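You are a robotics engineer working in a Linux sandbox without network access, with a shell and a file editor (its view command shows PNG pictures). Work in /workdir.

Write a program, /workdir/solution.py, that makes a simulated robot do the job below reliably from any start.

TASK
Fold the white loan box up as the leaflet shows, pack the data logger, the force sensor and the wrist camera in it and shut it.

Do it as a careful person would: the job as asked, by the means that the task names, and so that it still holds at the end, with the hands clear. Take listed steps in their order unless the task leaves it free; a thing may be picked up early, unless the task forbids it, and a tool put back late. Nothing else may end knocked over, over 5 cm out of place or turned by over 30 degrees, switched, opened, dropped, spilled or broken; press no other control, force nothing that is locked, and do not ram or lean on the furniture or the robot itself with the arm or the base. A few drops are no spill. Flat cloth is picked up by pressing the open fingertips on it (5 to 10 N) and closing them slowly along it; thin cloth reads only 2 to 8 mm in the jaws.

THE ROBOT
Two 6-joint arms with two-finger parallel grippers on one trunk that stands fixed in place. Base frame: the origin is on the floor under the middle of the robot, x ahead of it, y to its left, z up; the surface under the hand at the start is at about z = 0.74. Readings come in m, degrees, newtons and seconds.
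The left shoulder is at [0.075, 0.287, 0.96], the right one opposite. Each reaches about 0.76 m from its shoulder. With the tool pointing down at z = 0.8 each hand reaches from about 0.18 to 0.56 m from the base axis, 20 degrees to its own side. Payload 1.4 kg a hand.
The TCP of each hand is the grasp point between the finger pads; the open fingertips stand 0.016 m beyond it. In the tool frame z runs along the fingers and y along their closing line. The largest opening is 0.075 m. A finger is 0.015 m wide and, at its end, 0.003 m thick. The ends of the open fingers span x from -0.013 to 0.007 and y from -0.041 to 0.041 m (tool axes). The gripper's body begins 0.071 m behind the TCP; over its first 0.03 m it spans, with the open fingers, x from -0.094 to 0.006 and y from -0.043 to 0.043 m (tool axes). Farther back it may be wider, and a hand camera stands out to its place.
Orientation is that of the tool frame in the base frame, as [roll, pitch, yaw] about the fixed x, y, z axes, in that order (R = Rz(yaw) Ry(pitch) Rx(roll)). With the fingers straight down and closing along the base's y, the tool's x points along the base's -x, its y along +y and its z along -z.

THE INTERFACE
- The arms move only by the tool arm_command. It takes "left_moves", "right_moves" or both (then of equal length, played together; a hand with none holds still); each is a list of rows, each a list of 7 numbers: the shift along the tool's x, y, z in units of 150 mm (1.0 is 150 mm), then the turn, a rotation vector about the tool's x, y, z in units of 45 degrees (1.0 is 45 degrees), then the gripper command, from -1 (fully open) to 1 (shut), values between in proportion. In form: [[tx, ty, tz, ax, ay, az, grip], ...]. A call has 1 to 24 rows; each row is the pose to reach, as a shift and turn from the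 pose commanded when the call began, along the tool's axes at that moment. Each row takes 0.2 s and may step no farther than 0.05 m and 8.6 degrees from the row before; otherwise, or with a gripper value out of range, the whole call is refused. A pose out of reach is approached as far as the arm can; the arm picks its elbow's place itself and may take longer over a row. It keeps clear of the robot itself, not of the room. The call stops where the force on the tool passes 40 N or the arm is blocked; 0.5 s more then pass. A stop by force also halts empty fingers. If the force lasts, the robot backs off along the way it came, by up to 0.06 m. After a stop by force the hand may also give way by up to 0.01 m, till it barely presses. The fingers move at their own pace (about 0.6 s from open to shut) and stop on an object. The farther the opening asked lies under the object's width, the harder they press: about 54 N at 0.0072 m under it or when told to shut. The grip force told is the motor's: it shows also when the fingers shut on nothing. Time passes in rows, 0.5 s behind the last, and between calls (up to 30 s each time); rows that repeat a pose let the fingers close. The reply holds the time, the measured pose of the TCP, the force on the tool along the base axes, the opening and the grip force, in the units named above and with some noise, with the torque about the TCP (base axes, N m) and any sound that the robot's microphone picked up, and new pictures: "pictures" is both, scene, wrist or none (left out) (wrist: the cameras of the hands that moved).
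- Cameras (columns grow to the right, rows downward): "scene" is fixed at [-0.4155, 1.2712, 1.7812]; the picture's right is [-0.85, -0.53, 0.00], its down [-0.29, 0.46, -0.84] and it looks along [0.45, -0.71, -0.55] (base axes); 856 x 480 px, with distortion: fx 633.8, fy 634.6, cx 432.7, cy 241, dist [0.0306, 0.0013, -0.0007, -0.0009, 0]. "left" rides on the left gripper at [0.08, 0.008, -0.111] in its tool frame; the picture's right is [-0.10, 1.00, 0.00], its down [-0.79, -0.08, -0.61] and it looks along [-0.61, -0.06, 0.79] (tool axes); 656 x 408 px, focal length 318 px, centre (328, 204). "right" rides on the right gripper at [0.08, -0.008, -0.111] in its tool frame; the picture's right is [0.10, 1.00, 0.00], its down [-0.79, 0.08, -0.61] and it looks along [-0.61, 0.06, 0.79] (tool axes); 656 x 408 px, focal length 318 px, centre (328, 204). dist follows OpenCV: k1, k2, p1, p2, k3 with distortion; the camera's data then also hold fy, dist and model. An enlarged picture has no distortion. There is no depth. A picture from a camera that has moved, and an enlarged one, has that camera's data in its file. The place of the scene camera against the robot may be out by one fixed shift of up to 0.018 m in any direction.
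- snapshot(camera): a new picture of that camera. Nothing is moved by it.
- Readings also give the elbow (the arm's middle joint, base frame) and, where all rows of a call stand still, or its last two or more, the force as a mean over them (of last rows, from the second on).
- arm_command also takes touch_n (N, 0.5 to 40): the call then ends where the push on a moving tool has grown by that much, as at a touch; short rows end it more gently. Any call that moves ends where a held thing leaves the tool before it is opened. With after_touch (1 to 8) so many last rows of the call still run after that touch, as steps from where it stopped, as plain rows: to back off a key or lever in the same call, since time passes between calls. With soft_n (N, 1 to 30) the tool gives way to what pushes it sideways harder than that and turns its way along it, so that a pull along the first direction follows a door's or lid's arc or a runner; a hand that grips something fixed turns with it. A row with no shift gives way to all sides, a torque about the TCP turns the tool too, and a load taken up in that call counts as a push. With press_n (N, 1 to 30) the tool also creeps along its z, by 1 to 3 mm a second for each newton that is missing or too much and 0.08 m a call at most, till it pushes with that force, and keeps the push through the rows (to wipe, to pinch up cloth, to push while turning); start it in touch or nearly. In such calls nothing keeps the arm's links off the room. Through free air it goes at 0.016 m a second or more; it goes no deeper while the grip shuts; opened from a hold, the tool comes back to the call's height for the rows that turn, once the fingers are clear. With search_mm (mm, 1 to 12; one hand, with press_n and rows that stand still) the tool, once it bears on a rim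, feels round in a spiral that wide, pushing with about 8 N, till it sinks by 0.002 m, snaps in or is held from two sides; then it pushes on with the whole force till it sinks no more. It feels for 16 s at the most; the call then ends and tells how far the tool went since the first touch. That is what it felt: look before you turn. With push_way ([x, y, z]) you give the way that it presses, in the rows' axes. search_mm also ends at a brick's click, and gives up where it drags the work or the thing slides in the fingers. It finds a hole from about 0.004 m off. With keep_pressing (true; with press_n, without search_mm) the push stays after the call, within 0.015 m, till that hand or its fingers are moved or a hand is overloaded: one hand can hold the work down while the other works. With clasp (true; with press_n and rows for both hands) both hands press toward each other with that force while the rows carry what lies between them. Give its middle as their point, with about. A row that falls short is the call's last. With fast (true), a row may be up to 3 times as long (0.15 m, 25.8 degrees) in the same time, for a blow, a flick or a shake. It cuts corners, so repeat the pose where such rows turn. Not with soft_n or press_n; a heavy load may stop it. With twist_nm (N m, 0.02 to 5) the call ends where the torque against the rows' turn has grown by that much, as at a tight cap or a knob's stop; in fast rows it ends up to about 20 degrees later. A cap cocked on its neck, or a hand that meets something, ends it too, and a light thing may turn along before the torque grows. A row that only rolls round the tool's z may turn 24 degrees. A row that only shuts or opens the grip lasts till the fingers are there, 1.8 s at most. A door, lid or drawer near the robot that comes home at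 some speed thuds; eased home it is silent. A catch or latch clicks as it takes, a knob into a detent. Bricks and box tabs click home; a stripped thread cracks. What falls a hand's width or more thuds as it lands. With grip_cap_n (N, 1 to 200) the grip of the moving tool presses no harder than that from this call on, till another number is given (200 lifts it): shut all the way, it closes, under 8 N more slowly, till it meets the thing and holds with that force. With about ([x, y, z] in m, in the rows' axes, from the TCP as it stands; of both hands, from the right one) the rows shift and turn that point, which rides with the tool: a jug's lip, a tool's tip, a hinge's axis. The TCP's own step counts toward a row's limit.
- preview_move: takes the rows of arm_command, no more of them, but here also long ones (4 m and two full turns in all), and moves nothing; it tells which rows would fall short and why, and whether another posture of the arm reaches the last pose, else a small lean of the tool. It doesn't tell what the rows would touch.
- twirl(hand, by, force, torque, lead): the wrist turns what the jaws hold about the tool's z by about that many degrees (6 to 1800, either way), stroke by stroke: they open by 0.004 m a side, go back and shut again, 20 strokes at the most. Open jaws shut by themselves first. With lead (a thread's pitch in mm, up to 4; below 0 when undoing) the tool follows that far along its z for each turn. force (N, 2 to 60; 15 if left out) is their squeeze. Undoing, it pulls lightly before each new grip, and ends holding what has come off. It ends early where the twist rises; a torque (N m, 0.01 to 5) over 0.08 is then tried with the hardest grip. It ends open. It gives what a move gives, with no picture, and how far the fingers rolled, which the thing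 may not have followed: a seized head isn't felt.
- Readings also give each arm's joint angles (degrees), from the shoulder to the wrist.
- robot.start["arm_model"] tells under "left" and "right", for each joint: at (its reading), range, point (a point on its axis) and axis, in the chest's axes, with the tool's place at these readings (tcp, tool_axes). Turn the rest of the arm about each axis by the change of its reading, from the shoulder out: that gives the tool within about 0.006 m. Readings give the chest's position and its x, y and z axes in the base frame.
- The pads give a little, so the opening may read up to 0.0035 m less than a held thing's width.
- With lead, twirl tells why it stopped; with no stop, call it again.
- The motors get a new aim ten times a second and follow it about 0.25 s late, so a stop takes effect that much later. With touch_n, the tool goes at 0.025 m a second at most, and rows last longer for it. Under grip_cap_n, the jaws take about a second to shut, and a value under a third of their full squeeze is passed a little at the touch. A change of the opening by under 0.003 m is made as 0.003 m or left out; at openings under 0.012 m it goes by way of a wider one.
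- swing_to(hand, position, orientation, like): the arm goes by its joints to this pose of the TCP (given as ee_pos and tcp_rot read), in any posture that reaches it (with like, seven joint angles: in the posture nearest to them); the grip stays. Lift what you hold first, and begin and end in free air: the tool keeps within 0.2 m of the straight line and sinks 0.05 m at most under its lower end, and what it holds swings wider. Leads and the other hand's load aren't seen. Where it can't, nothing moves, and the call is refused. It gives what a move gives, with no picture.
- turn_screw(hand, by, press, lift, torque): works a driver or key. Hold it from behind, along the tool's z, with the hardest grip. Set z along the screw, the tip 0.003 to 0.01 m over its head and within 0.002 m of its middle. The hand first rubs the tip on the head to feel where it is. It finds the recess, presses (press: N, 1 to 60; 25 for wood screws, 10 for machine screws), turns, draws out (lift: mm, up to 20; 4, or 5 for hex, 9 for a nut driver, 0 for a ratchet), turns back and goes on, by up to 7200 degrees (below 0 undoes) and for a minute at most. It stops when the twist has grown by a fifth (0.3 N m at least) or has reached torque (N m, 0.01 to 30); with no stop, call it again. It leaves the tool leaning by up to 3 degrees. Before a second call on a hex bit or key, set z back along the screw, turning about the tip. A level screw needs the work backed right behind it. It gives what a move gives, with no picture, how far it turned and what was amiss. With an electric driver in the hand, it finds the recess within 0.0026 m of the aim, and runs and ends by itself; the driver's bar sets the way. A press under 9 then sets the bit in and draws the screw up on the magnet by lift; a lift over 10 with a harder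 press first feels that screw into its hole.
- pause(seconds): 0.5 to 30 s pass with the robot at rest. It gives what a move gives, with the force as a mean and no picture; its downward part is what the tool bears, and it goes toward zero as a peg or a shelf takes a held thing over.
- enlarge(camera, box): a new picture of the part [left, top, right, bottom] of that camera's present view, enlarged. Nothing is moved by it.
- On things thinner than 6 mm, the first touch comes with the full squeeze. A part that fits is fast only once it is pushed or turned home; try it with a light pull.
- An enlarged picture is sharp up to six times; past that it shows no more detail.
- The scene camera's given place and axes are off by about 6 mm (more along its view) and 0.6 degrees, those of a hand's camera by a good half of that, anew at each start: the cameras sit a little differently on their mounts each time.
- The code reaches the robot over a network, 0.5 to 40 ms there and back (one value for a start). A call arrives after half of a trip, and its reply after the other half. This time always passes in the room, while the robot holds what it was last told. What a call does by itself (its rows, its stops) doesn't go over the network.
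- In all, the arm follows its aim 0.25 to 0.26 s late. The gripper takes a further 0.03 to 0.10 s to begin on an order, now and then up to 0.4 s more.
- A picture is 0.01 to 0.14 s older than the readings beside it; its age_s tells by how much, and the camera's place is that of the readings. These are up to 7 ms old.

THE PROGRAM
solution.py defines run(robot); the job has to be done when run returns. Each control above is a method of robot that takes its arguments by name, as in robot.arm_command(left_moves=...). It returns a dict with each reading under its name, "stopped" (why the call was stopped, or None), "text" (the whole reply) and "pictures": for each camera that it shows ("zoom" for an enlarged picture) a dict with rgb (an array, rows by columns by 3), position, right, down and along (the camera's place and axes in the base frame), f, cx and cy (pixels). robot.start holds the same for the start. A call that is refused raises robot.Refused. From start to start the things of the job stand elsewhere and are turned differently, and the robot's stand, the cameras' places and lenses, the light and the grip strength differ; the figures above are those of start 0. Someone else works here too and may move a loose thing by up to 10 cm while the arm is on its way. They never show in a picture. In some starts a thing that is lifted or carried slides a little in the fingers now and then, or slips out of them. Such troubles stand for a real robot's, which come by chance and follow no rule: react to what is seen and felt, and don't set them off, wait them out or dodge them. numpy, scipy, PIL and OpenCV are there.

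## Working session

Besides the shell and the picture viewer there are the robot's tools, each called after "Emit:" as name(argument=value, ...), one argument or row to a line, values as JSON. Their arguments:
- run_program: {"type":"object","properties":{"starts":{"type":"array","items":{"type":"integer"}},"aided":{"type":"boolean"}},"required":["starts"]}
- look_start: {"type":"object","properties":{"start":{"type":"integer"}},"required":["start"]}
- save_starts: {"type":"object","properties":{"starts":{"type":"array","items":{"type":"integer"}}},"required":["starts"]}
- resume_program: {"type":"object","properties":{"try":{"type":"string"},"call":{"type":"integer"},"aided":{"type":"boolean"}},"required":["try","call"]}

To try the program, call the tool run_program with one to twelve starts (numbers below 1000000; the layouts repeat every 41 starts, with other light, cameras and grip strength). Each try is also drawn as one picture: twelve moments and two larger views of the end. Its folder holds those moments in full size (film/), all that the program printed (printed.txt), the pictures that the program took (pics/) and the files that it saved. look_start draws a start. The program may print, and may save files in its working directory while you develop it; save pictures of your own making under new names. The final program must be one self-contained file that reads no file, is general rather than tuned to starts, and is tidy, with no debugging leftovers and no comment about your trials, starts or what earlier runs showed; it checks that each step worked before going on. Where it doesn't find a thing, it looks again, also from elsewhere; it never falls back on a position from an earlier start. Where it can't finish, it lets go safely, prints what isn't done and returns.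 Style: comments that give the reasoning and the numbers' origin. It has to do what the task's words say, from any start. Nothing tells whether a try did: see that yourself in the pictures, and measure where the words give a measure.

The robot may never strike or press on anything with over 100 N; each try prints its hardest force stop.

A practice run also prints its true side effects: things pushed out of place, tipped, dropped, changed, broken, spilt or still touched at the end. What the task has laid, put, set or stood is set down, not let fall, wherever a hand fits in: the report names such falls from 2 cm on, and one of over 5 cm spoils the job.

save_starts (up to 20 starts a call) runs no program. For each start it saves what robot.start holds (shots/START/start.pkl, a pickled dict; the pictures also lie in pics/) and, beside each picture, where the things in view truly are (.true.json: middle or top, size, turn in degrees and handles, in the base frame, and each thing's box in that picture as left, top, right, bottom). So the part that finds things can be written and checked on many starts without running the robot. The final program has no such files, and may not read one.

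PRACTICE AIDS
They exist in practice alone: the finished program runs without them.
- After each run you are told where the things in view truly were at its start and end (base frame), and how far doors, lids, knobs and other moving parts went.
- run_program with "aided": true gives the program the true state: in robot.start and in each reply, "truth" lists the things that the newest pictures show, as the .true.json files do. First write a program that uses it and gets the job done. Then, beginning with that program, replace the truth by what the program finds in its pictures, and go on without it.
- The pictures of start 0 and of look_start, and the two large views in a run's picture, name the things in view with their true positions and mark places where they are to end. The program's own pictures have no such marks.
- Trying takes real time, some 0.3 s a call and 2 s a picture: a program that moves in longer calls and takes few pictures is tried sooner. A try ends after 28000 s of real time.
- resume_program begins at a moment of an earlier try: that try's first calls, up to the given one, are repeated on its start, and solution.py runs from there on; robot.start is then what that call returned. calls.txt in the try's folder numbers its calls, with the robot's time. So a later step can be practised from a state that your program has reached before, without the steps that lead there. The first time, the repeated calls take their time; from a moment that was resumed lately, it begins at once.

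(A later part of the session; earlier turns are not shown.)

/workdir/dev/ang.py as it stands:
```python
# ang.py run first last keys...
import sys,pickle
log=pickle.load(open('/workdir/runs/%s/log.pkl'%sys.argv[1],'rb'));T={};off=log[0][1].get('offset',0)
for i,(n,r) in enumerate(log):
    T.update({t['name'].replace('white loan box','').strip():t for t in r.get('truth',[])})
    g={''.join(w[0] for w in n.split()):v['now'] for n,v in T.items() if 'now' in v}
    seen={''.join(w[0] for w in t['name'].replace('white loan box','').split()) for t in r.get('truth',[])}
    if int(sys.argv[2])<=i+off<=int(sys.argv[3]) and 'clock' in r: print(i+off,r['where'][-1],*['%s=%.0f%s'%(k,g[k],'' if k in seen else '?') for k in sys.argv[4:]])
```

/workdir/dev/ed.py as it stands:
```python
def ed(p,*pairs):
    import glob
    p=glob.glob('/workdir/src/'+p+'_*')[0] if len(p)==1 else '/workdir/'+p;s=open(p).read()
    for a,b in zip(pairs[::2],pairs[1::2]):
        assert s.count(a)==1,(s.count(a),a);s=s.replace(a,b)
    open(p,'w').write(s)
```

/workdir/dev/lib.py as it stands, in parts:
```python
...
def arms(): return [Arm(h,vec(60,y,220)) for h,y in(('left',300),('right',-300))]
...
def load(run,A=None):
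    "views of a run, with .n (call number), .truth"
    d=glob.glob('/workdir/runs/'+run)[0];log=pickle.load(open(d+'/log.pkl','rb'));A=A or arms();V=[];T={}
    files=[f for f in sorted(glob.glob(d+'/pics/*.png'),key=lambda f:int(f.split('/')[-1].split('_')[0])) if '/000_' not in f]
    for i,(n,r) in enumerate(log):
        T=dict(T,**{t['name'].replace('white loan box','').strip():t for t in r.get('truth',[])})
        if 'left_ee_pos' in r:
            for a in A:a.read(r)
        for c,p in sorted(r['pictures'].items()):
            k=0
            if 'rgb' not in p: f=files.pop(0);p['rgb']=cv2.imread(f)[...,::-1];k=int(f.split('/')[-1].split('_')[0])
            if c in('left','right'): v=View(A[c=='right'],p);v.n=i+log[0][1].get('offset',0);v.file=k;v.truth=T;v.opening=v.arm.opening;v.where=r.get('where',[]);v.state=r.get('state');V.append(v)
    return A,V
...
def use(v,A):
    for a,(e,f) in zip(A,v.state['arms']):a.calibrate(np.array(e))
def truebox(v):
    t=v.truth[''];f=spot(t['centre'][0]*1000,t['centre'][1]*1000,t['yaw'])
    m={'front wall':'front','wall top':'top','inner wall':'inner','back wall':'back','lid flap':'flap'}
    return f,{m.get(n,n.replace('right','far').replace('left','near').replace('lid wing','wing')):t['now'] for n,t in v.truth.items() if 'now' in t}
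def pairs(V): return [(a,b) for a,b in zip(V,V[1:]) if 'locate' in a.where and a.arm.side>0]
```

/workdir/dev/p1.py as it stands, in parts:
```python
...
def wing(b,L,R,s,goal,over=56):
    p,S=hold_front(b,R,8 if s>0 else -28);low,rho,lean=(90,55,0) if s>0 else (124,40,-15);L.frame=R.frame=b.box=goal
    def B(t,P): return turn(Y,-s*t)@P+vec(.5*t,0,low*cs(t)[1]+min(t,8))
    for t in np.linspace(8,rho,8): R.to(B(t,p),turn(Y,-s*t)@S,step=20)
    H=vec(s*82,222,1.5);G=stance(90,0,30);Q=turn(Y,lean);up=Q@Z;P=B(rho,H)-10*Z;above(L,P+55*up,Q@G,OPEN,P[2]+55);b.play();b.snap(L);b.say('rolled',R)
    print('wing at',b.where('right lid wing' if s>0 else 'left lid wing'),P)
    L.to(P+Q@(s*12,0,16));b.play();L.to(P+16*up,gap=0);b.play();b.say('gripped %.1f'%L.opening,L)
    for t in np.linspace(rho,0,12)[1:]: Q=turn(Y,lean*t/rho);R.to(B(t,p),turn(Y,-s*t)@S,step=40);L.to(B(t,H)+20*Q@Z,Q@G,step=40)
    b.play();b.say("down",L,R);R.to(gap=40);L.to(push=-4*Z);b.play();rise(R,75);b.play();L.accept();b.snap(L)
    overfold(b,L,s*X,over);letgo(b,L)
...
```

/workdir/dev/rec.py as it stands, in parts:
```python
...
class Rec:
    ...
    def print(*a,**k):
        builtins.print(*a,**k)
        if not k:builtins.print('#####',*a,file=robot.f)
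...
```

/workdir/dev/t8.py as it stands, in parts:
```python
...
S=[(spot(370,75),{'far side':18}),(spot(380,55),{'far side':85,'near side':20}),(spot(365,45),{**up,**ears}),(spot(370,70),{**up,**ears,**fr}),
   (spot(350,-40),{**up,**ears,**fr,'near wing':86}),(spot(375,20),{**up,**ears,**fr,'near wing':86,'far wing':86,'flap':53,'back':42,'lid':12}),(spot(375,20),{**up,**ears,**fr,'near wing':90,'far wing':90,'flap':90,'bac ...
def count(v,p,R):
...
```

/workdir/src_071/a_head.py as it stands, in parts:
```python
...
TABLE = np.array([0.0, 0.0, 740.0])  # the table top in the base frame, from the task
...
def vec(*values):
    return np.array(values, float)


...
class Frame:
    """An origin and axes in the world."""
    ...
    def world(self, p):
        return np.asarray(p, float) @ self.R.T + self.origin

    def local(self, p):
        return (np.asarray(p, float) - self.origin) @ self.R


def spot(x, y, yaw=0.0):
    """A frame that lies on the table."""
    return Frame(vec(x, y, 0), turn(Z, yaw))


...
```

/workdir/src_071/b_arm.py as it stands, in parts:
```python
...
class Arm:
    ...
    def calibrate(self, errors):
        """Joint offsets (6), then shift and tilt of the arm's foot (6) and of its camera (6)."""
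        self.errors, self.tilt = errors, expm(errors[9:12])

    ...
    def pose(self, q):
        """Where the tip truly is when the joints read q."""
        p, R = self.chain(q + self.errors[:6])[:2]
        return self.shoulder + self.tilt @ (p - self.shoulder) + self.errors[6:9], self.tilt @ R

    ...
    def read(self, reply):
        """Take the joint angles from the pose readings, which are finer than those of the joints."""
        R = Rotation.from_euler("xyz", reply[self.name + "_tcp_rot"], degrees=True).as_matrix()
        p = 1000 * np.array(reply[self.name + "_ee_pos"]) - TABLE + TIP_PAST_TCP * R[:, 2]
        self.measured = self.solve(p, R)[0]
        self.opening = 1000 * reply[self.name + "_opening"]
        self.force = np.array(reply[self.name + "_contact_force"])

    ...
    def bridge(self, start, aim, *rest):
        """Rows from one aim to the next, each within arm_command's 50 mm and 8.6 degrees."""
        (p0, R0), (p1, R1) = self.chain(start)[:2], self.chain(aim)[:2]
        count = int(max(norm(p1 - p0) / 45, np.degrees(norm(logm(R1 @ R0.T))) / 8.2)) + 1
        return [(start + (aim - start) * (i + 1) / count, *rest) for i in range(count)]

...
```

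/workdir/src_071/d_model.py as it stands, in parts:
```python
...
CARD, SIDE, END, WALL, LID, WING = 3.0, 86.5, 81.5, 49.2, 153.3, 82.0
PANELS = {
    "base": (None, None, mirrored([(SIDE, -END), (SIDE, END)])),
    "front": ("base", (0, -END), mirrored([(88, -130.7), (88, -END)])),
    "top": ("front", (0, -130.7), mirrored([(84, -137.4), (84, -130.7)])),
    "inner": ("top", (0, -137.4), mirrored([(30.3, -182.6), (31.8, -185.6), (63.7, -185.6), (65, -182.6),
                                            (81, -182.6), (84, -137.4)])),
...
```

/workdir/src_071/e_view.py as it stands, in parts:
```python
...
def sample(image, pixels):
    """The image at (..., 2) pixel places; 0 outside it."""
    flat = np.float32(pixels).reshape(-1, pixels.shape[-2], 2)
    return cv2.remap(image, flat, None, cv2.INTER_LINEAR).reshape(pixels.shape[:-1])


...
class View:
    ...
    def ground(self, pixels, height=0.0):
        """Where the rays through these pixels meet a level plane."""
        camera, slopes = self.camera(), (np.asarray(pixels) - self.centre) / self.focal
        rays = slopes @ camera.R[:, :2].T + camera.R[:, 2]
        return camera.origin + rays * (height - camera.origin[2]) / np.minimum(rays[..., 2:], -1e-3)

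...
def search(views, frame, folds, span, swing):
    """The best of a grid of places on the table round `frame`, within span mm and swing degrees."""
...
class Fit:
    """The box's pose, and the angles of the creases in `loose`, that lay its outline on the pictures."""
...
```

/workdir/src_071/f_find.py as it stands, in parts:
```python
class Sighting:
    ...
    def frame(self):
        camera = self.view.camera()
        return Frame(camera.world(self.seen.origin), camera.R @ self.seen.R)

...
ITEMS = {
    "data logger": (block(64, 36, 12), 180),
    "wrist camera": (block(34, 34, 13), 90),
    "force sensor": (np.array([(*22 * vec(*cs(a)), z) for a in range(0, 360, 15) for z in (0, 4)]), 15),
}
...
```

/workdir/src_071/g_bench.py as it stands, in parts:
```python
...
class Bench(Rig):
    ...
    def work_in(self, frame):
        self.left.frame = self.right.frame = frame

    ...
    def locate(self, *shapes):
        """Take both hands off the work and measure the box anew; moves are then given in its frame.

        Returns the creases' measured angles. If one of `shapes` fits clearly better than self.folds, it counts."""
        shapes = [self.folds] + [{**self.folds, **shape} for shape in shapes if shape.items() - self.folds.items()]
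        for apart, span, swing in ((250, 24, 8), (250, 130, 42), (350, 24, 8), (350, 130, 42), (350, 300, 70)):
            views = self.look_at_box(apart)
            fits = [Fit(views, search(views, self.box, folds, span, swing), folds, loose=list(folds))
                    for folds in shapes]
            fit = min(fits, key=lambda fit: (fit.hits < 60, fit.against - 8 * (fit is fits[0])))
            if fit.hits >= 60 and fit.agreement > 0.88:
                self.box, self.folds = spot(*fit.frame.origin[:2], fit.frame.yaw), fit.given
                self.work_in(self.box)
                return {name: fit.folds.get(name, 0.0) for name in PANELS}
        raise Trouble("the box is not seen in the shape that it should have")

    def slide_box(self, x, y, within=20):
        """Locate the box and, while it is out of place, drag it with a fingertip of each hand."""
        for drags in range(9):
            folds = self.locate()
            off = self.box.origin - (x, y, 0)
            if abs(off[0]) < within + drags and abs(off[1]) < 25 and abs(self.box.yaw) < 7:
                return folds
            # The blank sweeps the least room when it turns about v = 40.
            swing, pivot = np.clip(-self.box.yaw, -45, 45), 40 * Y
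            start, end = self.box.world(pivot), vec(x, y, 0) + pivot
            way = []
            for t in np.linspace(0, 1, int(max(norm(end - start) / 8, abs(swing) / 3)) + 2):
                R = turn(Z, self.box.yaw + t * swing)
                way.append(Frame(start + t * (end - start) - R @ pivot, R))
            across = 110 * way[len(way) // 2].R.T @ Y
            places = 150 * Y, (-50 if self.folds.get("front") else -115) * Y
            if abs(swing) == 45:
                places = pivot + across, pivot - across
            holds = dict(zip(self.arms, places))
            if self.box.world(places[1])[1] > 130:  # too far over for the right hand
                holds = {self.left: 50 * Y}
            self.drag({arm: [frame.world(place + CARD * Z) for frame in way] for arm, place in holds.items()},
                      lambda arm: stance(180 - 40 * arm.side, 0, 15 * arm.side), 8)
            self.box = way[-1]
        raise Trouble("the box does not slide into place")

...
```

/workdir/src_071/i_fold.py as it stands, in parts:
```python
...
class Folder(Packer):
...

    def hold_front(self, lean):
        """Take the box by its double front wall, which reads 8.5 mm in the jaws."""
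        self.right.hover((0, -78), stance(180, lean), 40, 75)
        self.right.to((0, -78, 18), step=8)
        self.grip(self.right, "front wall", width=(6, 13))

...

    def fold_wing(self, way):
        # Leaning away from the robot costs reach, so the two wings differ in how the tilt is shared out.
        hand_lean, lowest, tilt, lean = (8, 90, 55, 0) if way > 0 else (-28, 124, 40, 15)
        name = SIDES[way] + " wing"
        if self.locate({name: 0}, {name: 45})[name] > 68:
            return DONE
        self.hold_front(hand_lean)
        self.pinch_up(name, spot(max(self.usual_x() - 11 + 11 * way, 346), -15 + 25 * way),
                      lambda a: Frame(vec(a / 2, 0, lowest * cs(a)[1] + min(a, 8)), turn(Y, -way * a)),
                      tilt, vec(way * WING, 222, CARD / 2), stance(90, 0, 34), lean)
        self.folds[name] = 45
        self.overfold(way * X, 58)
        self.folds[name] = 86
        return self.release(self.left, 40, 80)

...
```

View /workdir/runs/071_start73/film.png

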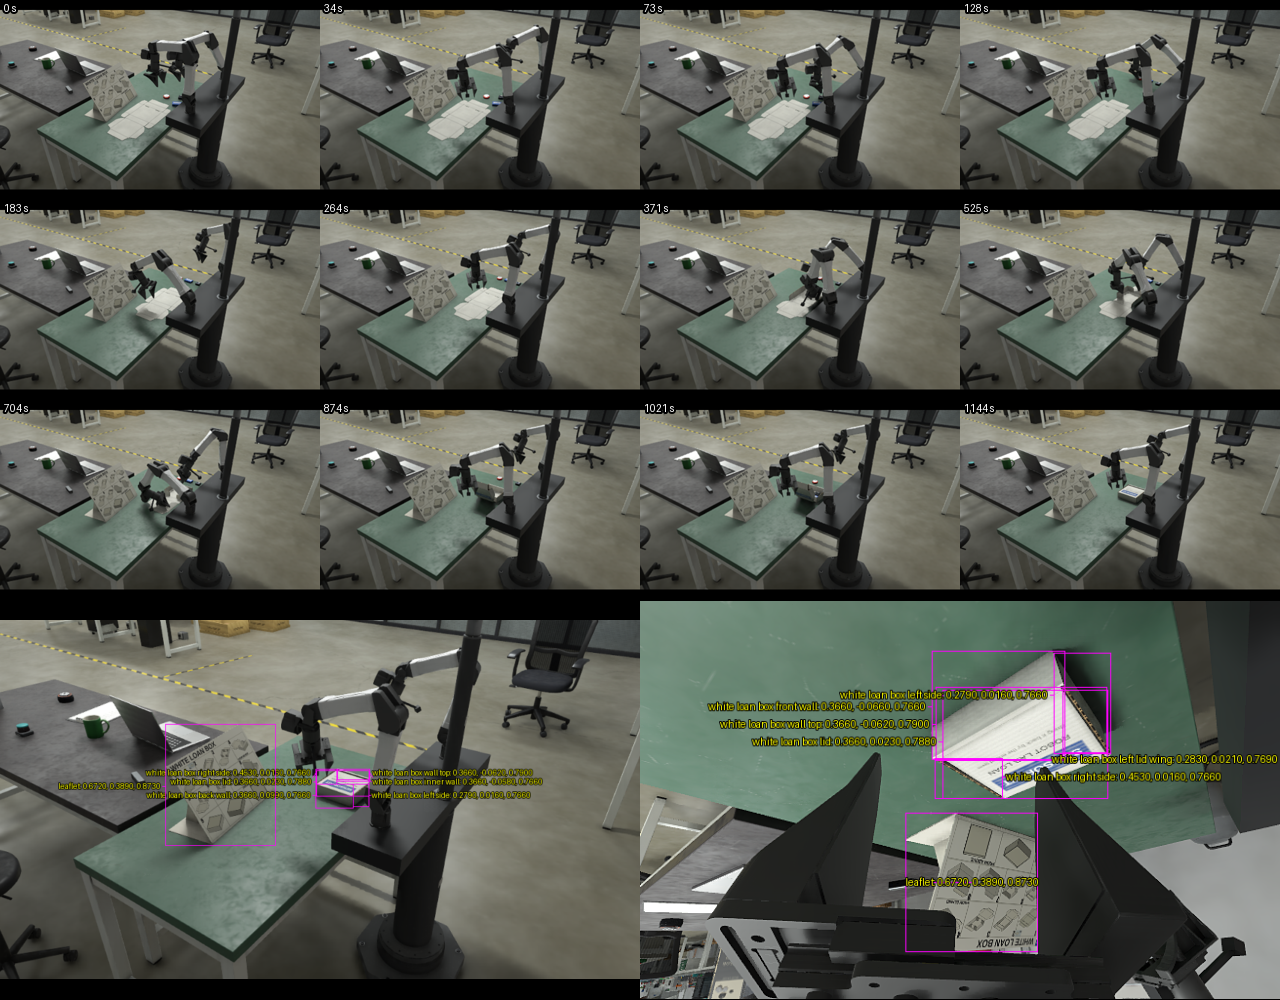

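```bash
cd /workdir && cat > dev/end.py <<'E'
# end.py runglob: last seen item places in the box frame, and final crease angles
import sys,pickle,glob,numpy as np
for f in sorted(glob.glob('/workdir/runs/%s/log.pkl'%sys.argv[1])):
    log=pickle.load(open(f,'rb'));T={};P={}
    for i,(n,r) in enumerate(log):
        now={t['name'].replace('white loan box','').strip():t for t in r.get('truth',[])};T.update(now)
        for k in('data logger','wrist camera','force sensor'):
            if k in now and '' in T:
                a=np.radians(T['']['yaw']);d=(np.array(now[k]['centre'])-T['']['centre'])*1000
                P[k]='%s(%.0f %.0f %.0f)'%(k.split()[1][:3],d[0]*np.cos(a)+d[1]*np.sin(a),-d[0]*np.sin(a)+d[1]*np.cos(a),d[2])
    print(f.split('/')[-2],*P.values(),' '.join('%s=%.0f'%(''.join(w[0] for w in n.split()),v['now']) for n,v in sorted(T.items()) if 'now' in v and abs(v['now']-90)>2.4))
E
python3 dev/end.py '071_*'; sed -n '415,450p' runs/071_start73/trace.txt | grep -v "regain\|let_go" | sed 's/ t[0-9]* [a-z_]*\// /' | cut -c1-150; grep -n "def draw" -A16 dev/lib.py; cat dev/t14.py; sed -n 133,171p src/e_view.py
```

```text
071_start0 log(-35 29 12) cam(-43 -30 12) sen(34 -6 12) bw=88 iw=93 l=93 lf=86 wt=86
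071_start1 log(-37 32 12) cam(-37 -32 12) sen(32 -5 12) bw=87 iw=94 l=93 lf=86 wt=86
071_start10 log(-35 29 12) cam(-39 -28 12) sen(35 -6 12) bw=87 iw=94 l=93 lf=87 wt=86
071_start13 log(-38 30 12) cam(-43 -29 12) sen(29 -8 12) iw=94 l=94 lf=86 rlw=87 wt=85
071_start21 log(-34 30 12) cam(-41 -30 12) sen(33 -5 12) bw=88 iw=94 l=93 lf=86 wt=85
071_start31 log(-272 -466 9) cam(-196 -527 9) sen(-354 -405 9) bw=-0 fw=-0 iw=-0 lbe=0 lfe=-0 llw=0 ls=0 l=-0 lf=0 rbe=0 rfe=-0 rlw=0 rs=0 wt=-0
071_start38 log(-32 30 12) cam(-39 -30 12) sen(34 -8 12) bw=87 iw=94 l=93 lf=87 wt=86
071_start5 log(-33 29 12) cam(-40 -29 12) sen(32 -7 12) bw=87 iw=93 l=93 lf=87 wt=86
071_start73 log(-30 30 12) cam(-28 -28 12) sen(35 -4 12) bw=88 l=94 lf=86 rlw=87
071_start9 log(-36 30 12) cam(-36 -30 12) sen(35 -4 12) bw=88 iw=93 l=94 lf=86 wt=86
   fit 150 17 [373.  20.   0.] 1 fs=92 ns=79 ffe=83 nfe=84 nw=75 back=41
480 view |[-7 -11 1] -1/0
483 take r[274 -280 29] e[-2 0 1] F[-1 0 2] o74.9 |[-7 -11 1] -1/0
484 take r[274 -280 7] e[-2 0 1] F[0 -1 1] o74.9 |[-7 -11 1] -1/0
485 grip r[274 -280 6] e[-2 0 0] F[1 -1 4] o41.6 |[-7 -11 1] -1/0
487 put r[-86 -276 74] e[-44 -247 2] F[-2 0 0] o20.8 |[-7 -11 1] -1/0 STOP stopped in row 7 (right hand): the held thing left the tool; the commanded 
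##### Could not pack the instruments: stopped in row 7 (right hand): the held thing left the tool; the commanded pose is now the measured one
494 look_at_box l[308 299 200] e[-2 -1 0] F[1 1 2] o74.9 r[309 -201 199] e[-1 -1 -1] F[-1 0 -1] o74.9 |[-7 -11 1] -1/0
   fit 175 38 [373.  20.   0.] 2 fs=94 ns=78 fw=80 back=37 lid=8
   fit 168 38 [374.  20.   0.] 2 fs=95 ns=78 fw=81 back=37 lid=7
499 look_at_box l[309 401 197] e[-1 1 -3] F[0 -1 -1] o74.9 r[310 -301 197] e[0 -1 -3] F[-2 1 -2] o74.9 |[-7 -11 1] -1/0
   fit 177 13 [373.  19.   0.] 1 ns=79 ffe=84 nfe=84 nw=76 back=40
504 view |[-7 -10 1] -1/0
507 view |[-7 -10 1] -1/0
510 take r[290 -275 29] e[-3 0 1] F[1 0 2] o74.9 |[-7 -10 1] -1/0
511 take r[292 -275 6] e[0 0 0] F[0 0 1] o74.9 |[-7 -10 1] -1/0
512 grip r[292 -275 5] e[0 0 -1] F[0 0 4] o41.6 |[-7 -10 1] -1/0
514 put r[-44 -28 69] e[-2 1 -3] F[-3 -1 -1] o41.6 |[-7 -10 1] -1/0
515 put r[-45 -28 6] e[-3 1 -2] F[0 0 3] o41.6 |[-7 -10 1] -1/0
516 release r[-45 -28 6] e[-3 1 -2] F[-1 0 4] o41.6 |[-7 -10 1] -1/0
517 release r[-45 -28 6] e[-3 1 -2] F[-1 -1 0] o53.6 |[-7 -10 1] -1/0
518 put r[-42 -27 77] e[0 2 -3] F[1 0 0] o53.6 |[-7 -10 1] -1/0
519 look_at_box l[-62 281 201] e[-2 -1 1] F[2 1 1] o74.9 r[-65 -219 201] e[1 -1 1] F[1 1 1] o72.5 |[-7 -10 1] -1/0
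   fit 193 30 [374.  19.   0.] 2 fs=93 ns=80 front=92 nw=88 fw=79 back=39 lid=8
   fit 184 60 [374.  19.   0.] 1 fs=93 ns=80 fw=77 back=34 lid=9
524 look_at_box l[-60 383 198] e[0 1 -2] F[-1 -1 -1] o74.9 r[-66 -320 197] e[0 -2 -3] F[-1 1 -2] o72.5 |[-7 -10 1] -1/0
   fit 206 37 [373.  19.   0.] 1 fs=91 ns=80 ffe=85 nfe=85 back=32 lid=5
   fit 212 82 [374.  19.   0.] 1 fs=92 ns=81 front=86 back=30 lid=4
   fit 212 82 [374.  19.   0.] 1 fs=92 ns=81 front=86 back=30 lid=4
##### Could not pack the instruments: the box is not seen in the shape that it should have
6:def draw(v,frame,folds={},text=''):
7-    im=np.ascontiguousarray(np.uint8(v.rgb.clip(0,255))[...,::-1]);fr=panel_frames(frame,folds);k,n,w=v.silhouette(fr)
8-    if len(k):
9-        px=v.project(edge_points(fr,v.camera().origin)[k]);e,ok=v.find_edges(px,n,3)
10-        b=v.ground(px+7*n)[:,0];st=sample(v.card,px+7*n)*(v.bare[0]<b)*(b<v.bare[1]);gr=w*sample(v.table,px-4*n)
11-        for p,o,s_,g in zip(px,ok,st,gr): cv2.circle(im,tuple(int(c) for c in (p*16).round()),24,(255,0,0) if o else (0,255,255) if s_>.5 else (0,0,255) if g>.5 else (255,0,255),-1,cv2.LINE_AA,4)
12-    cv2.putText(im,text,(5,400),0,.9,(0,255,255),2);return im
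13-def montage(ims,cols=4,w=400):
14-    ims=[cv2.resize(i,(w,w*i.shape[0]//i.shape[1]),interpolation=cv2.INTER_AREA) for i in ims];ims+=[0*ims[0]]*(-len(ims)%cols)
15-    cv2.imwrite('/tmp/m.png',np.vstack([np.hstack(ims[i:i+cols]) for i in range(0,len(ims),cols)]))
16-def load(run,A=None):
17-    "views of a run, with .n (call number), .truth"
18-    d=glob.glob('/workdir/runs/'+run)[0];log=pickle.load(open(d+'/log.pkl','rb'));A=A or arms();V=[];T={}
19-    files=[f for f in sorted(glob.glob(d+'/pics/*.png'),key=lambda f:int(f.split('/')[-1].split('_')[0])) if '/000_' not in f]
20-    for i,(n,r) in enumerate(log):
21-        T=dict(T,**{t['name'].replace('white loan box','').strip():t for t in r.get('truth',[])})
22-        if 'left_ee_pos' in r:
# t14.py "run:call" ... : the locate pair following that call, with the true-fold fit overlay
exec(open('/workdir/dev/lib.py').read())
ims=[]
for arg in sys.argv[1:]:
    run,n=arg.split(':');A,V=load(run);P=next(p for p in pairs(V) if p[0].n>=int(n))
    use(P[0],A);st=P[0].state;fo=st['plain']['folds'];f,t=truebox(P[0]);t={k:t.get(k,fo[k]) for k in fo}
    for v in P:v.bare=(st['plain']['near_edge']+15,st['plain']['right_edge']+15),(st['plain']['leaflet']-15,420)
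    F=Fit(P,search(P,f,t,24,8),t,loose=list(t));print(P[0].n,F.hits,F.against)
    ims+=[draw(v,F.frame,F.folds) for v in P]
montage(ims,2,560)

class Fit:
    """The box's pose, and the angles of the creases in `loose`, that lay its outline on the pictures."""

    def __init__(self, views, frame, folds, lift=1.0, tilt=0.4, loose=(), reaches=(9, 6, 4, 3)):
        self.start, self.given, self.loose = frame, folds, loose
        spread = vec(20, 20, lift, tilt, tilt, 8, *[15] * len(loose))
        x = np.zeros(len(spread))
        for reach in reaches:
            self.match(views, x, reach)
            # Neighbouring points err together, so each counts as if it were good to 3 pixels only.
            x, self.information = adjust(lambda x: self.misses(x) / 3, x, spread, reach / 12)
        self.frame, self.folds = self.state(x)
        self.hits = int(np.sum(np.abs(self.misses(x)) < 1.5))
        # Points that find no edge may be hidden, but green inside the outline or card outside tells against it.
        self.agreement = self.hits / (self.hits + self.against + 1)

    def state(self, x):
        folds = {**self.given, **{name: self.given.get(name, 0) + d for name, d in zip(self.loose, x[6:])}}
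        return Frame(self.start.origin + x[:3], expm(np.radians(x[3:6])) @ self.start.R), folds

    def match(self, views, x, reach):
        frames, self.matches, self.against = panel_frames(*self.state(x)), [], 0
        for view in views:
            keep, normals, white = view.silhouette(frames)
            if len(keep):
                pixels = view.project(edge_points(frames, view.camera().origin)[keep])
                edges, found = view.find_edges(pixels, normals, reach)
                self.matches.append((view, keep[found], normals[found], edges[found]))
                behind = view.ground(pixels + 7 * normals)[:, :2]
                bare = np.all((view.bare[0] < behind) & (behind < view.bare[1]), 1)
                stray = bare * sample(view.card, pixels + 7 * normals)
                self.against += np.sum((white * sample(view.table, pixels - 4 * normals) + stray)[~found] > 0.5)

    def misses(self, x):
        frames = panel_frames(*self.state(x))
        return np.concatenate([[]] + [
            np.sum((view.project(edge_points(frames, view.camera().origin)[keep]) - edges) * normals, 1)
            for view, keep, normals, edges in self.matches])
```

```bash
cd /workdir && python3 - <<'E'
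s=open('dev/lib.py').read()
s=s.replace("b=v.ground(px+7*n)[:,0];st=sample(v.card,px+7*n)*(v.bare[0]<b)*(b<v.bare[1])","b=v.ground(px+7*n)[:,:2];st=sample(v.card,px+7*n)*np.all((v.bare[0]<b)&(b<v.bare[1]),1)")
open('dev/lib.py','w').write(s)
E
rm -f /tmp/m.png; python3 dev/t14.py 071_start73:519 071_start73:524; python3 dev/ang.py 071_start73 519 519 ls rs bw l lf llw rlw lbe rbe; sed -n 1,104p src/e_view.py | grep -v '^$'
```

```text
521 179 32
526 168 16
519 look_at_box ls=89? rs=90? bw=44 l=13 lf=59 llw=86 rlw=86 lbe=89 rbe=88?
# ---------------------------------------------------------------- seeing
def ramp(values, low, high):
    return np.clip((values - low) / (high - low), 0, 1)
def sample(image, pixels):
    """The image at (..., 2) pixel places; 0 outside it."""
    flat = np.float32(pixels).reshape(-1, pixels.shape[-2], 2)
    return cv2.remap(image, flat, None, cv2.INTER_LINEAR).reshape(pixels.shape[:-1])
def adjust(misses, x, spread, tolerance, rounds=3):
    """Gauss-Newton steps that shrug off misses well over `tolerance`, with x expected within `spread`."""
    for _ in range(rounds):
        miss = misses(x)
        slope = np.column_stack([(misses(x + d) - miss) / d.sum() for d in np.diag(spread / 1000)])
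        weighted = slope.T / (1 + (miss / tolerance) ** 2)
        information = weighted @ slope + np.diag(spread ** -2)
        x = x - np.linalg.solve(information, weighted @ miss + x / spread ** 2)
    return x, information
def block(length, width, height):
    return np.array([(x * length / 2, y * width / 2, z) for x in (-1, 1) for y in (-1, 1) for z in (0, height)])
# Corners of a finger, from its tip in tool axes, with 3 mm to spare.
FINGER = np.array([(8, -3, 2), (8, 5, 2), (8, -3, -80), (8, 27, -80), (-6, -3, 2), (-94, -3, -62), (-94, 27, -62)])
class View:
    """A hand camera's picture, sorted into green table and white card."""
    def __init__(self, arm, picture):
        self.arm, self.q = arm, arm.measured
        p, R = arm.chain(self.q)[:2]
        axes = np.column_stack([picture[key] for key in ("right", "down", "along")])
        self.mount = Frame((1000 * vec(*picture["position"]) - TABLE - p) @ R, R.T @ expm(logm(axes)))
        self.focal, self.centre = picture["f"], vec(picture["cx"], picture["cy"]) - 0.5
        rgb = cv2.GaussianBlur(np.float32(picture["rgb"]), (0, 0), 0.8)
        # The gripper's grey body always fills the foot of the picture, and so gives the colour cast.
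        # Light tones show 85 % of that cast, and what is burnt out has to stay white.
        rows, columns = rgb.shape[:2]
        grey = rgb[int(0.91 * rows):, int(0.35 * columns):int(0.65 * columns)].mean((0, 1))
        gain = (grey.mean() / grey) ** 0.85
        self.rgb = np.minimum(rgb * gain, 255 * gain.min())
        self.clear, hand = np.ones((rows, columns), np.float32), Frame(*arm.pose(self.q))
        finger = FINGER + arm.opening / 2 * Y
        for part in (finger, finger * (1, -1, 1), block(104, 126, 24) - (44, 0, 104)):
            cv2.fillConvexPoly(self.clear, cv2.convexHull(np.int32(self.project(hand.world(part)))), 0)
        red, green, blue = cv2.split(cv2.GaussianBlur(self.rgb, (0, 0), 1.0))
        # The table is 13 to 30 % greener than red, in glare 5 %; card in deep shade still reads 70.
        self.table = ramp(green - red, 1.5 + 0.02 * green, 3 + 0.06 * green) * (blue < 1.1 * green + 5) * self.clear
        self.card = ramp(red, 55, 90) * (self.clear - self.table)
        self.bare = 0, 0  # two corners of the part of the table, if known, where nothing but the box is white
        self.paleness = 2.5 * self.rgb[..., 0] - 1.5 * self.rgb[..., 1]
    def camera(self):
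        (p, R), errors = self.arm.pose(self.q), self.arm.errors
        return Frame(p + R @ (self.mount.origin + errors[12:15]), R @ expm(errors[15:]) @ self.mount.R)
    def project(self, points):
        seen = self.camera().local(points)
        return self.focal * seen[..., :2] / np.maximum(seen[..., 2:], 1.0) + self.centre
    def ground(self, pixels, height=0.0):
        """Where the rays through these pixels meet a level plane."""
        camera, slopes = self.camera(), (np.asarray(pixels) - self.centre) / self.focal
        rays = slopes @ camera.R[:, :2].T + camera.R[:, 2]
        return camera.origin + rays * (height - camera.origin[2]) / np.minimum(rays[..., 2:], -1e-3)
    def silhouette(self, frames):
        """Which edge points stand against the background here, their outward way in the picture, and whether
        the card must look white at each: a face that is turned downward mirrors the table's green."""
        eye = self.camera().origin
        points = edge_points(frames, eye)
        outward = np.vstack([RIMS[name][1] @ frame.R.T for name, frame in frames.items()])
        along = np.vstack([np.cross(RIMS[name][1], Z) @ frame.R.T for name, frame in frames.items()])
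        pixels = self.project(points)
        normals = (self.project(points + along) - pixels)[:, ::-1] * [1, -1]
        normals /= np.linalg.norm(normals, axis=1, keepdims=True) + 1e-9
        normals *= np.sign(np.sum(normals * (self.project(points + outward) - pixels), 1, keepdims=True))
        background, white = np.ones_like(self.card), np.ones_like(self.card)
        for name, frame in frames.items():
            downward = np.sign(frame.local(eye)[2]) * frame.R[2, 2] < -0.25
            for face in (0, CARD):
                corners = self.project(frame.world([(u, v, face) for u, v in PANELS[name][2]]))
                for mask in (background, white)[:1 + downward]:
                    cv2.fillPoly(mask, [np.int32(corners.clip(-20000, 20000).round())], 0)
        keep = sample(background, pixels + 3 * normals) * sample(background, pixels + 8 * normals) > 0.9
        return np.flatnonzero(keep), normals[keep], sample(white, pixels - 3 * normals)[keep] > 0.9
    def find_edges(self, pixels, normals, reach):
        """Along each normal, the sharpest step from card to table; also whether there is one."""
        steps = np.arange(-reach, reach + 0.1, 0.25)
        line, normals = pixels[:, None] + steps[:, None] * normals[:, None], normals[:, None]
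        # The card's cut edge is dark and shows up to 8 pixels wide, so the green may begin late.
        beyond = np.maximum(sample(self.table, line + 4 * normals), sample(self.table, line + 9 * normals))
        drop = sample(self.paleness, line - normals) - sample(self.paleness, line + normals)
        drop *= beyond * sample(self.card, line - 3 * normals) > 0.3
        return line[np.arange(len(line)), drop.argmax(1)], drop.max(1) > 20
```

View /tmp/m.png

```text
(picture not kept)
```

```bash
cd /workdir; cat > dev/t16.py <<'E'
exec(open('/workdir/dev/lib.py').read())
for run in sys.argv[1:]:
    A,V=load(run);print(run)
    for P in pairs(V):
        st=P[0].state;fo=st['plain']['folds']
        if not fo.get('back'):continue
        use(P[0],A);f,t=truebox(P[0])
        for v in P:v.bare=(st['plain']['near_edge']+15,st['plain']['right_edge']+15),(st['plain']['leaflet']-15,420)
        s=search(P,spot(*st['box']),fo,24,8);o=''
        for loose in (list(fo),['back','lid','flap'],[]):
            F=Fit(P,s,fo,loose=loose);o+=' | %d/%d %s b%.0f l%.0f'%(F.hits,F.against,F.frame.local(f.origin)[:2].round().astype(int),F.folds['back'],F.folds['lid'])
        if run.endswith('73') or P[0].n%3==0 or fo['back']>80:print(' ',P[0].n,'%.0f %.0f'%(t['back'],t['lid']),o)
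E
timeout 560 python3 dev/t16.py 071_start73 068_start45 071_start5 071_start13 071_start21 | awk 'NR<8||NR>14'
```

```text
071_start73
  450 44 13  | 187/33 [ -6 -10] b37 l10 | 167/21 [ -5 -10] b41 l10 | 169/6 [ -5 -10] b45 l12
  455 44 13  | 159/10 [ -7 -10] b41 l12 | 174/9 [ -6 -10] b42 l10 | 176/4 [ -5 -10] b45 l12
  472 44 13  | 192/47 [ -7 -10] b36 l8 | 161/13 [ -6 -10] b41 l12 | 157/9 [ -5 -10] b45 l12
  477 44 13  | 165/15 [ -6 -11] b39 l11 | 182/35 [ -6 -11] b33 l5 | 161/4 [ -5 -11] b45 l12
  496 44 13  | 184/39 [ -7 -11] b37 l8 | 155/15 [ -6 -11] b41 l14 | 136/6 [ -5 -11] b45 l12
  501 44 13  | 171/10 [ -7 -10] b40 l12 | 181/30 [ -6 -11] b34 l6 | 171/4 [ -6 -10] b45 l12
  581 44 13  | 141/6 [ -5 -10] b42 l12 | 196/47 [ -6 -10] b33 l5 | 181/4 [ -6 -10] b45 l12
  601 44 13  | 170/31 [-6 -9] b39 l9 | 182/30 [-7 -9] b39 l6 | 158/9 [ -6 -10] b45 l12
  606 44 13  | 203/30 [ -7 -10] b32 l5 | 184/33 [ -6 -11] b33 l5 | 158/4 [ -6 -11] b45 l12
  617 44 13  | 196/34 [-7 -9] b37 l9 | 166/23 [-6 -9] b41 l10 | 144/8 [ -6 -10] b45 l12
  622 44 13  | 153/17 [ -5 -11] b41 l10 | 181/44 [ -6 -11] b33 l4 | 172/6 [ -5 -11] b45 l12
  630 44 13  | 190/69 [ -8 -10] b34 l7 | 169/33 [ -7 -10] b37 l9 | 154/8 [ -6 -10] b45 l12
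  635 44 13  | 204/24 [ -6 -10] b34 l6 | 193/28 [ -6 -10] b33 l6 | 167/5 [ -5 -10] b45 l12
  656 88 94  | 239/16 [-8 -9] b86 l104 | 194/16 [-7 -9] b87 l97 | 174/18 [-7 -9] b90 l90
068_start45
  699 44 13  | 190/9 [5 2] b40 l13 | 160/2 [6 1] b44 l14 | 160/2 [5 1] b45 l12
  753 44 13  | 157/22 [4 2] b42 l12 | 155/2 [5 1] b43 l13 | 159/3 [5 1] b45 l12
  777 44 13  | 155/24 [4 2] b41 l11 | 159/1 [5 1] b43 l14 | 146/3 [5 1] b45 l12
  798 87 92  | 258/17 [ 1 -1] b87 l101 | 168/21 [ 1 -1] b88 l97 | 141/22 [ 2 -1] b90 l90
071_start5
  546 44 12  | 241/26 [10 -2] b46 l12 | 221/25 [10 -2] b45 l13 | 228/24 [10 -2] b45 l12
  582 45 12  | 226/15 [10 -3] b46 l14 | 205/8 [10 -3] b45 l15 | 190/7 [ 9 -3] b45 l12
  624 45 12  | 213/11 [ 6 -2] b43 l17 | 168/9 [ 7 -4] b43 l17 | 163/8 [ 7 -4] b45 l12
  645 87 93  | 217/13 [ 4 -4] b86 l101 | 146/10 [11 -5] b87 l92 | 187/3 [12 -5] b90 l90
071_start13
  453 44 13  | 139/23 [2 2] b50 l13 | 147/25 [2 2] b47 l13 | 132/12 [1 2] b45 l12
  510 46 17  | 183/17 [2 3] b48 l16 | 152/18 [2 3] b50 l14 | 124/16 [1 2] b45 l12
  546 46 17  | 186/16 [3 2] b48 l16 | 180/15 [3 3] b49 l16 | 144/16 [2 2] b45 l12
  588 46 17  | 213/16 [3 4] b49 l15 | 173/14 [3 3] b50 l15 | 163/15 [2 3] b45 l12
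  609 88 94  | 276/1 [4 3] b88 l95 | 217/0 [4 2] b89 l94 | 229/1 [5 2] b90 l90
071_start21
  534 44 12  | 190/10 [3 0] b46 l15 | 155/17 [ 3 -1] b45 l14 | 151/5 [ 3 -1] b45 l12
  580 88 93  | 182/19 [ 1 -2] b87 l101 | 166/10 [ 6 -3] b87 l94 | 173/8 [ 7 -3] b90 l90
```

```bash
cd /workdir && python3 - <<'E'
exec(open('/workdir/dev/ed.py').read())
ed('g','''            fits = [Fit(views, search(views, self.box, folds, span, swing), folds, loose=list(folds))
                    for folds in shapes]
            fit = min(fits, key=lambda fit: (fit.hits < 60, fit.against - 8 * (fit is fits[0])))
            if fit.hits >= 60 and fit.agreement > 0.88:
                self.box, self.folds = spot(*fit.frame.origin[:2], fit.frame.yaw), fit.given
                self.work_in(self.box)
                return {name: fit.folds.get(name, 0.0) for name in PANELS}
''','''            guesses = [(search(views, self.box, folds, span, swing), folds) for folds in shapes]
            for stiff in (False, True):  # shaded faces can draw loose creases off their angles
                fits = [Fit(views, frame, folds, loose=() if stiff else list(folds)) for frame, folds in guesses]
                fit = min(fits, key=lambda fit: (fit.hits < 60, fit.against - 8 * (fit is fits[0])))
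                if fit.hits >= 60 and fit.agreement > 0.88 - 0.02 * min(self.setbacks, 4):
                    self.box, self.folds = spot(*fit.frame.origin[:2], fit.frame.yaw), fit.given
                    self.work_in(self.box)
                    return {name: fit.folds.get(name, 0.0) for name in PANELS}
''',
'''            across = 110 * way[len(way) // 2].R.T @ Y
            places = 150 * Y, (-50 if self.folds.get("front") else -115) * Y
            if abs(swing) == 45:
                places = pivot + across, pivot - across
            holds = dict(zip(self.arms, places))
            if self.box.world(places[1])[1] > 130:  # too far over for the right hand
                holds = {self.left: 50 * Y}
''','''            # Holds on the middle line, but not so near that a hand's camera meets the robot's shelf.
            back, middle, front = (vec(np.clip(1.3 * (280 - self.box.world(v * Y)[0]), 0, 70), v, 0)
                                   for v in (150, 50, -50 if self.folds.get("front") else -115))
            if abs(swing) == 45:
                back, front = (pivot + across * way[len(way) // 2].R.T @ Y for across in (110, -110))
            holds = {self.left: back, self.right: front}
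            if self.box.world(front)[1] > 130:  # too far over for the right hand
                holds = {self.left: middle}
''')
E
for s in 13 73; do n=$(grep -n "#####.*far wing" runs/071_start$s/trace.txt | cut -d: -f1); sed -n "$((n-8)),$((n+22))p" runs/071_start$s/trace.txt | grep "pinch_up\|fit\|####" | grep -v release | sed 's/ t[0-9]* [a-z_]*\// /' | cut -c1-175; echo; done; grep -h "pinch_up/grip" runs/071_start{0,1,10,21,38,5,9}/trace.txt | grep " l\[" | sed 's/ t[0-9]* [a-z_]*\// /' | cut -c1-120 | awk 'NR%3==2'
```

```text
   fit 163 0 far wing:45 [342. -37.   0.] -0 fs=85 top=75 fw=2
382 pinch_up l[73 224 214] e[-1 2 -5] F[-2 0 -1] o74.9 r[-3 -85 79] e[-18 -6 -12] F[-1 2 2] o8.6 |[3 -5 66] 5/50
383 grip l[84 222 151] e[-1 0 -3] F[0 0 1] o74.9 |[3 -5 67] 6/50
384 grip l[72 221 153] e[-1 -1 -1] F[4 1 0] o0.0 |[3 -5 66] 6/50
387 pinch_up l[71 222 201] e[-3 0 1] F[-1 -1 -1] o74.9 r[5 -79 17] e[4 0 0] F[-3 -1 2] o8.6 |[4 3 2] 0/0
##### Could not fold the wings: the far wing is not in the jaws, which read 0.0 mm
   fit 184 0 [370.   9.  -0.] 1 fs=86 ns=86 nfe=85 front=91
   fit 187 0 far wing:0 [371.   9.   0.] 1 fs=86 ns=86 nfe=85 front=91
   fit 199 0 far wing:45 [371.   9.  -0.] 1 fs=86 ns=86 ffe=81 nfe=85 front=92 fw=2
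402 pinch_up l[70 221 218] e[-3 -1 0] F[-2 -1 -2] o74.9 r[-3 -82 81] e[-16 -5 -10] F[1 1 0] o8.6 |[6 -3 69] 5/51
403 grip l[82 221 152] e[-3 -1 -3] F[0 0 1] o74.9 |[6 -3 69] 6/51
404 grip l[62 220 155] e[-11 -2 1] F[1 1 2] o2.9 |[5 -4 68] 6/50 l=-2 rlw=12
408 pinch_up r[3 -74 75] e[3 3 0] F[0 0 -2] o39.6 |[-7 3 2] 1/0 rlw=66

   fit 385 0 far wing:45 [343. -34.   0.] 0 ffe=84 nfe=85 top=71 fw=2
379 pinch_up l[72 224 215] e[-1 2 -3] F[-3 1 -2] o74.9 r[3 -75 90] e[-10 3 -1] F[1 1 0] o8.6 |[14 -5 48] 0/33
380 grip l[84 224 153] e[-2 2 -2] F[-1 0 1] o74.9 |[22 -7 52] -1/35
381 grip l[72 224 153] e[-2 2 -2] F[2 1 -1] o0.0 |[23 -7 52] -1/35
384 pinch_up l[72 225 198] e[0 1 -2] F[0 -1 -1] o74.6 r[22 -69 44] e[23 8 27] F[0 -2 12] o8.8 |[13 1 2] -2/0
##### Could not fold the wings: the far wing is not in the jaws, which read 0.0 mm
   fit 245 17 [391.  17.  -0.] 1 fs=97 ns=81 ffe=90 nfe=90 front=93
   fit 280 29 far wing:0 [392.  17.   0.] 0 fs=98 ns=80 ffe=90 nfe=90 front=92 nw=83 fw=-7
   fit 264 65 far wing:45 [392.  17.   0.] 0 fs=98 ns=80 ffe=90 nfe=90 front=92 nw=83
399 pinch_up l[72 224 216] e[-1 2 -3] F[-4 -1 -2] o74.6 r[4 -79 87] e[-9 -1 -3] F[2 1 -1] o8.6 |[7 -10 69] 0/52
400 grip l[84 223 155] e[-2 1 0] F[0 0 1] o74.6 |[14 -11 72] -1/54
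401 grip l[68 221 155] e[-5 -1 0] F[3 1 0] o2.1 |[15 -12 72] -1/53 rlw=35
405 pinch_up r[1 -77 73] e[3 1 -2] F[0 0 0] o39.5 |[-10 -9 2] -1/0

340 grip l[-44 222 147] e[2 0 1] F[-2 -1 0] o2.2 |[22 -5 84] -2/40 bw=1 llw=35
377 grip l[-39 266 157] e[-4 -2 -1] F[0 0 1] o74.9 |[-3 -12 38] 0/24
371 grip l[-45 224 146] e[1 2 0] F[-3 0 1] o2.2 |[32 -7 86] -2/39 llw=35
408 grip l[-38 266 157] e[-3 -2 0] F[0 1 1] o74.9 |[5 -12 38] -1/24
411 grip l[-44 222 145] e[2 0 -1] F[-4 0 0] o2.3 |[23 -16 85] -4/39 llw=35
448 grip l[-39 267 156] e[-4 -1 -1] F[0 0 1] o74.9 |[-2 -23 36] -2/23
411 grip l[-46 223 146] e[0 1 0] F[-2 0 0] o2.2 |[26 -5 84] -1/40 llw=35
448 grip l[-38 267 158] e[-3 -1 0] F[-1 1 1] o75.0 |[0 -12 37] 0/23
387 grip l[-45 223 146] e[1 1 0] F[-2 -1 0] o2.0 |[16 -11 83] -2/40 llw=34
424 grip l[-38 268 157] e[-3 0 0] F[0 1 1] o74.8 |[-10 -15 38] -1/24
478 grip l[-45 222 146] e[1 0 0] F[-2 -1 0] o2.1 |[29 -10 84] -2/40 iw=96 l=-2 llw=35
515 grip l[-38 270 157] e[-3 2 -1] F[-1 0 1] o74.8 |[8 -16 36] -1/23
352 grip l[-44 222 148] e[2 0 2] F[-3 0 -1] o2.2 |[22 -12 83] -2/40 llw=34
389 grip l[-39 266 155] e[-4 -2 -2] F[0 0 1] o74.9 |[-2 -20 35] -1/23
```

```bash
cd /workdir && cat > dev/t17.py <<'E'
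exec(open('/workdir/dev/lib.py').read())
for d in sorted(glob.glob('/workdir/runs/'+sys.argv[1])):
    log=pickle.load(open(d+'/log.pkl','rb'));A=arms();T={};held=None
    for i,(n,r) in enumerate(log):
        T.update({t['name'].replace('white loan box','').strip():t for t in r.get('truth',[])})
        if 'clock' not in r or 'fold_wing' not in r['where']: continue
        st=r['state']
        for a,(e,f) in zip(A,st['arms']):a.calibrate(np.array(e));a.read(r)
        hand=Frame(*A[1].pose(A[1].measured));box=spot(*st['box'])
        way=1 if st['plain']['folds'].get('near wing',0)>80 else -1
        if 'hold_front' in r['where']: held=hand.local(box.world(vec(way*WING,222,1.5)));c=0
        elif 'grip' in r['where'] and n=='arm_command':
            c+=1
            if c==1:
                w=T['right lid wing' if way>0 else 'left lid wing'];pv=np.array(w['pivot'])*1000-TABLE
                o='%s %d meas %s true %s tilt %.0f'%(d[-7:],way,box.local(hand.world(held)).round(),box.local(pv).round(),T['']['tilt'])
            if c==2 and (way>0 or d[-1] in '13'):print(o,'tip',box.local(A[0].pose(A[0].measured)[0]).round(),'o%.1f'%A[0].opening,'w=%.0f'%T['right lid wing' if way>0 else 'left lid wing']['now'])
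E
python3 dev/t17.py '071_*' | sed 's/\. / /g; s/\.\]/]/g; s/  */ /g'
```

```text
_start0 1 meas [ 68 221 138] true [ 69 204 135] tilt 53 tip [ 69 221 153] o1.9 w=35
_start1 -1 meas [-40 221 135] true [-35 205 133] tilt 40 tip [-45 224 146] o2.2 w=35
_start1 1 meas [ 67 220 140] true [ 82 204 135] tilt 54 tip [ 69 223 155] o2.2 w=34
start10 1 meas [ 68 220 139] true [ 79 192 135] tilt 53 tip [ 69 222 155] o2.3 w=35
start13 -1 meas [-43 223 137] true [-47 209 132] tilt 40 tip [-46 221 145] o2.2 w=35
start13 1 meas [ 48 220 122] true [ 44 207 122] tilt 50 tip [ 72 221 153] o0.0 w=-1
start13 1 meas [ 50 221 123] true [ 47 209 125] tilt 51 tip [ 62 220 155] o2.9 w=12
start21 -1 meas [-43 220 135] true [-42 205 132] tilt 39 tip [-46 223 146] o2.2 w=35
start21 1 meas [ 68 220 138] true [ 76 202 134] tilt 53 tip [ 70 222 154] o2.2 w=34
start38 1 meas [ 69 221 139] true [ 67 199 135] tilt 54 tip [ 71 222 156] o2.2 w=35
_start5 1 meas [ 69 219 138] true [ 80 199 137] tilt 53 tip [ 70 223 152] o2.1 w=34
start73 -1 meas [-43 221 135] true [-48 201 133] tilt 39 tip [-45 224 145] o2.1 w=35
start73 1 meas [ 66 224 152] true [ 94 199 96] tilt 35 tip [ 72 224 153] o0.0 w=1
start73 1 meas [ 69 221 147] true [ 68 196 137] tilt 54 tip [ 68 221 155] o2.1 w=35
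_start9 1 meas [ 68 220 138] true [ 73 198 135] tilt 53 tip [ 70 222 154] o1.9 w=35
```

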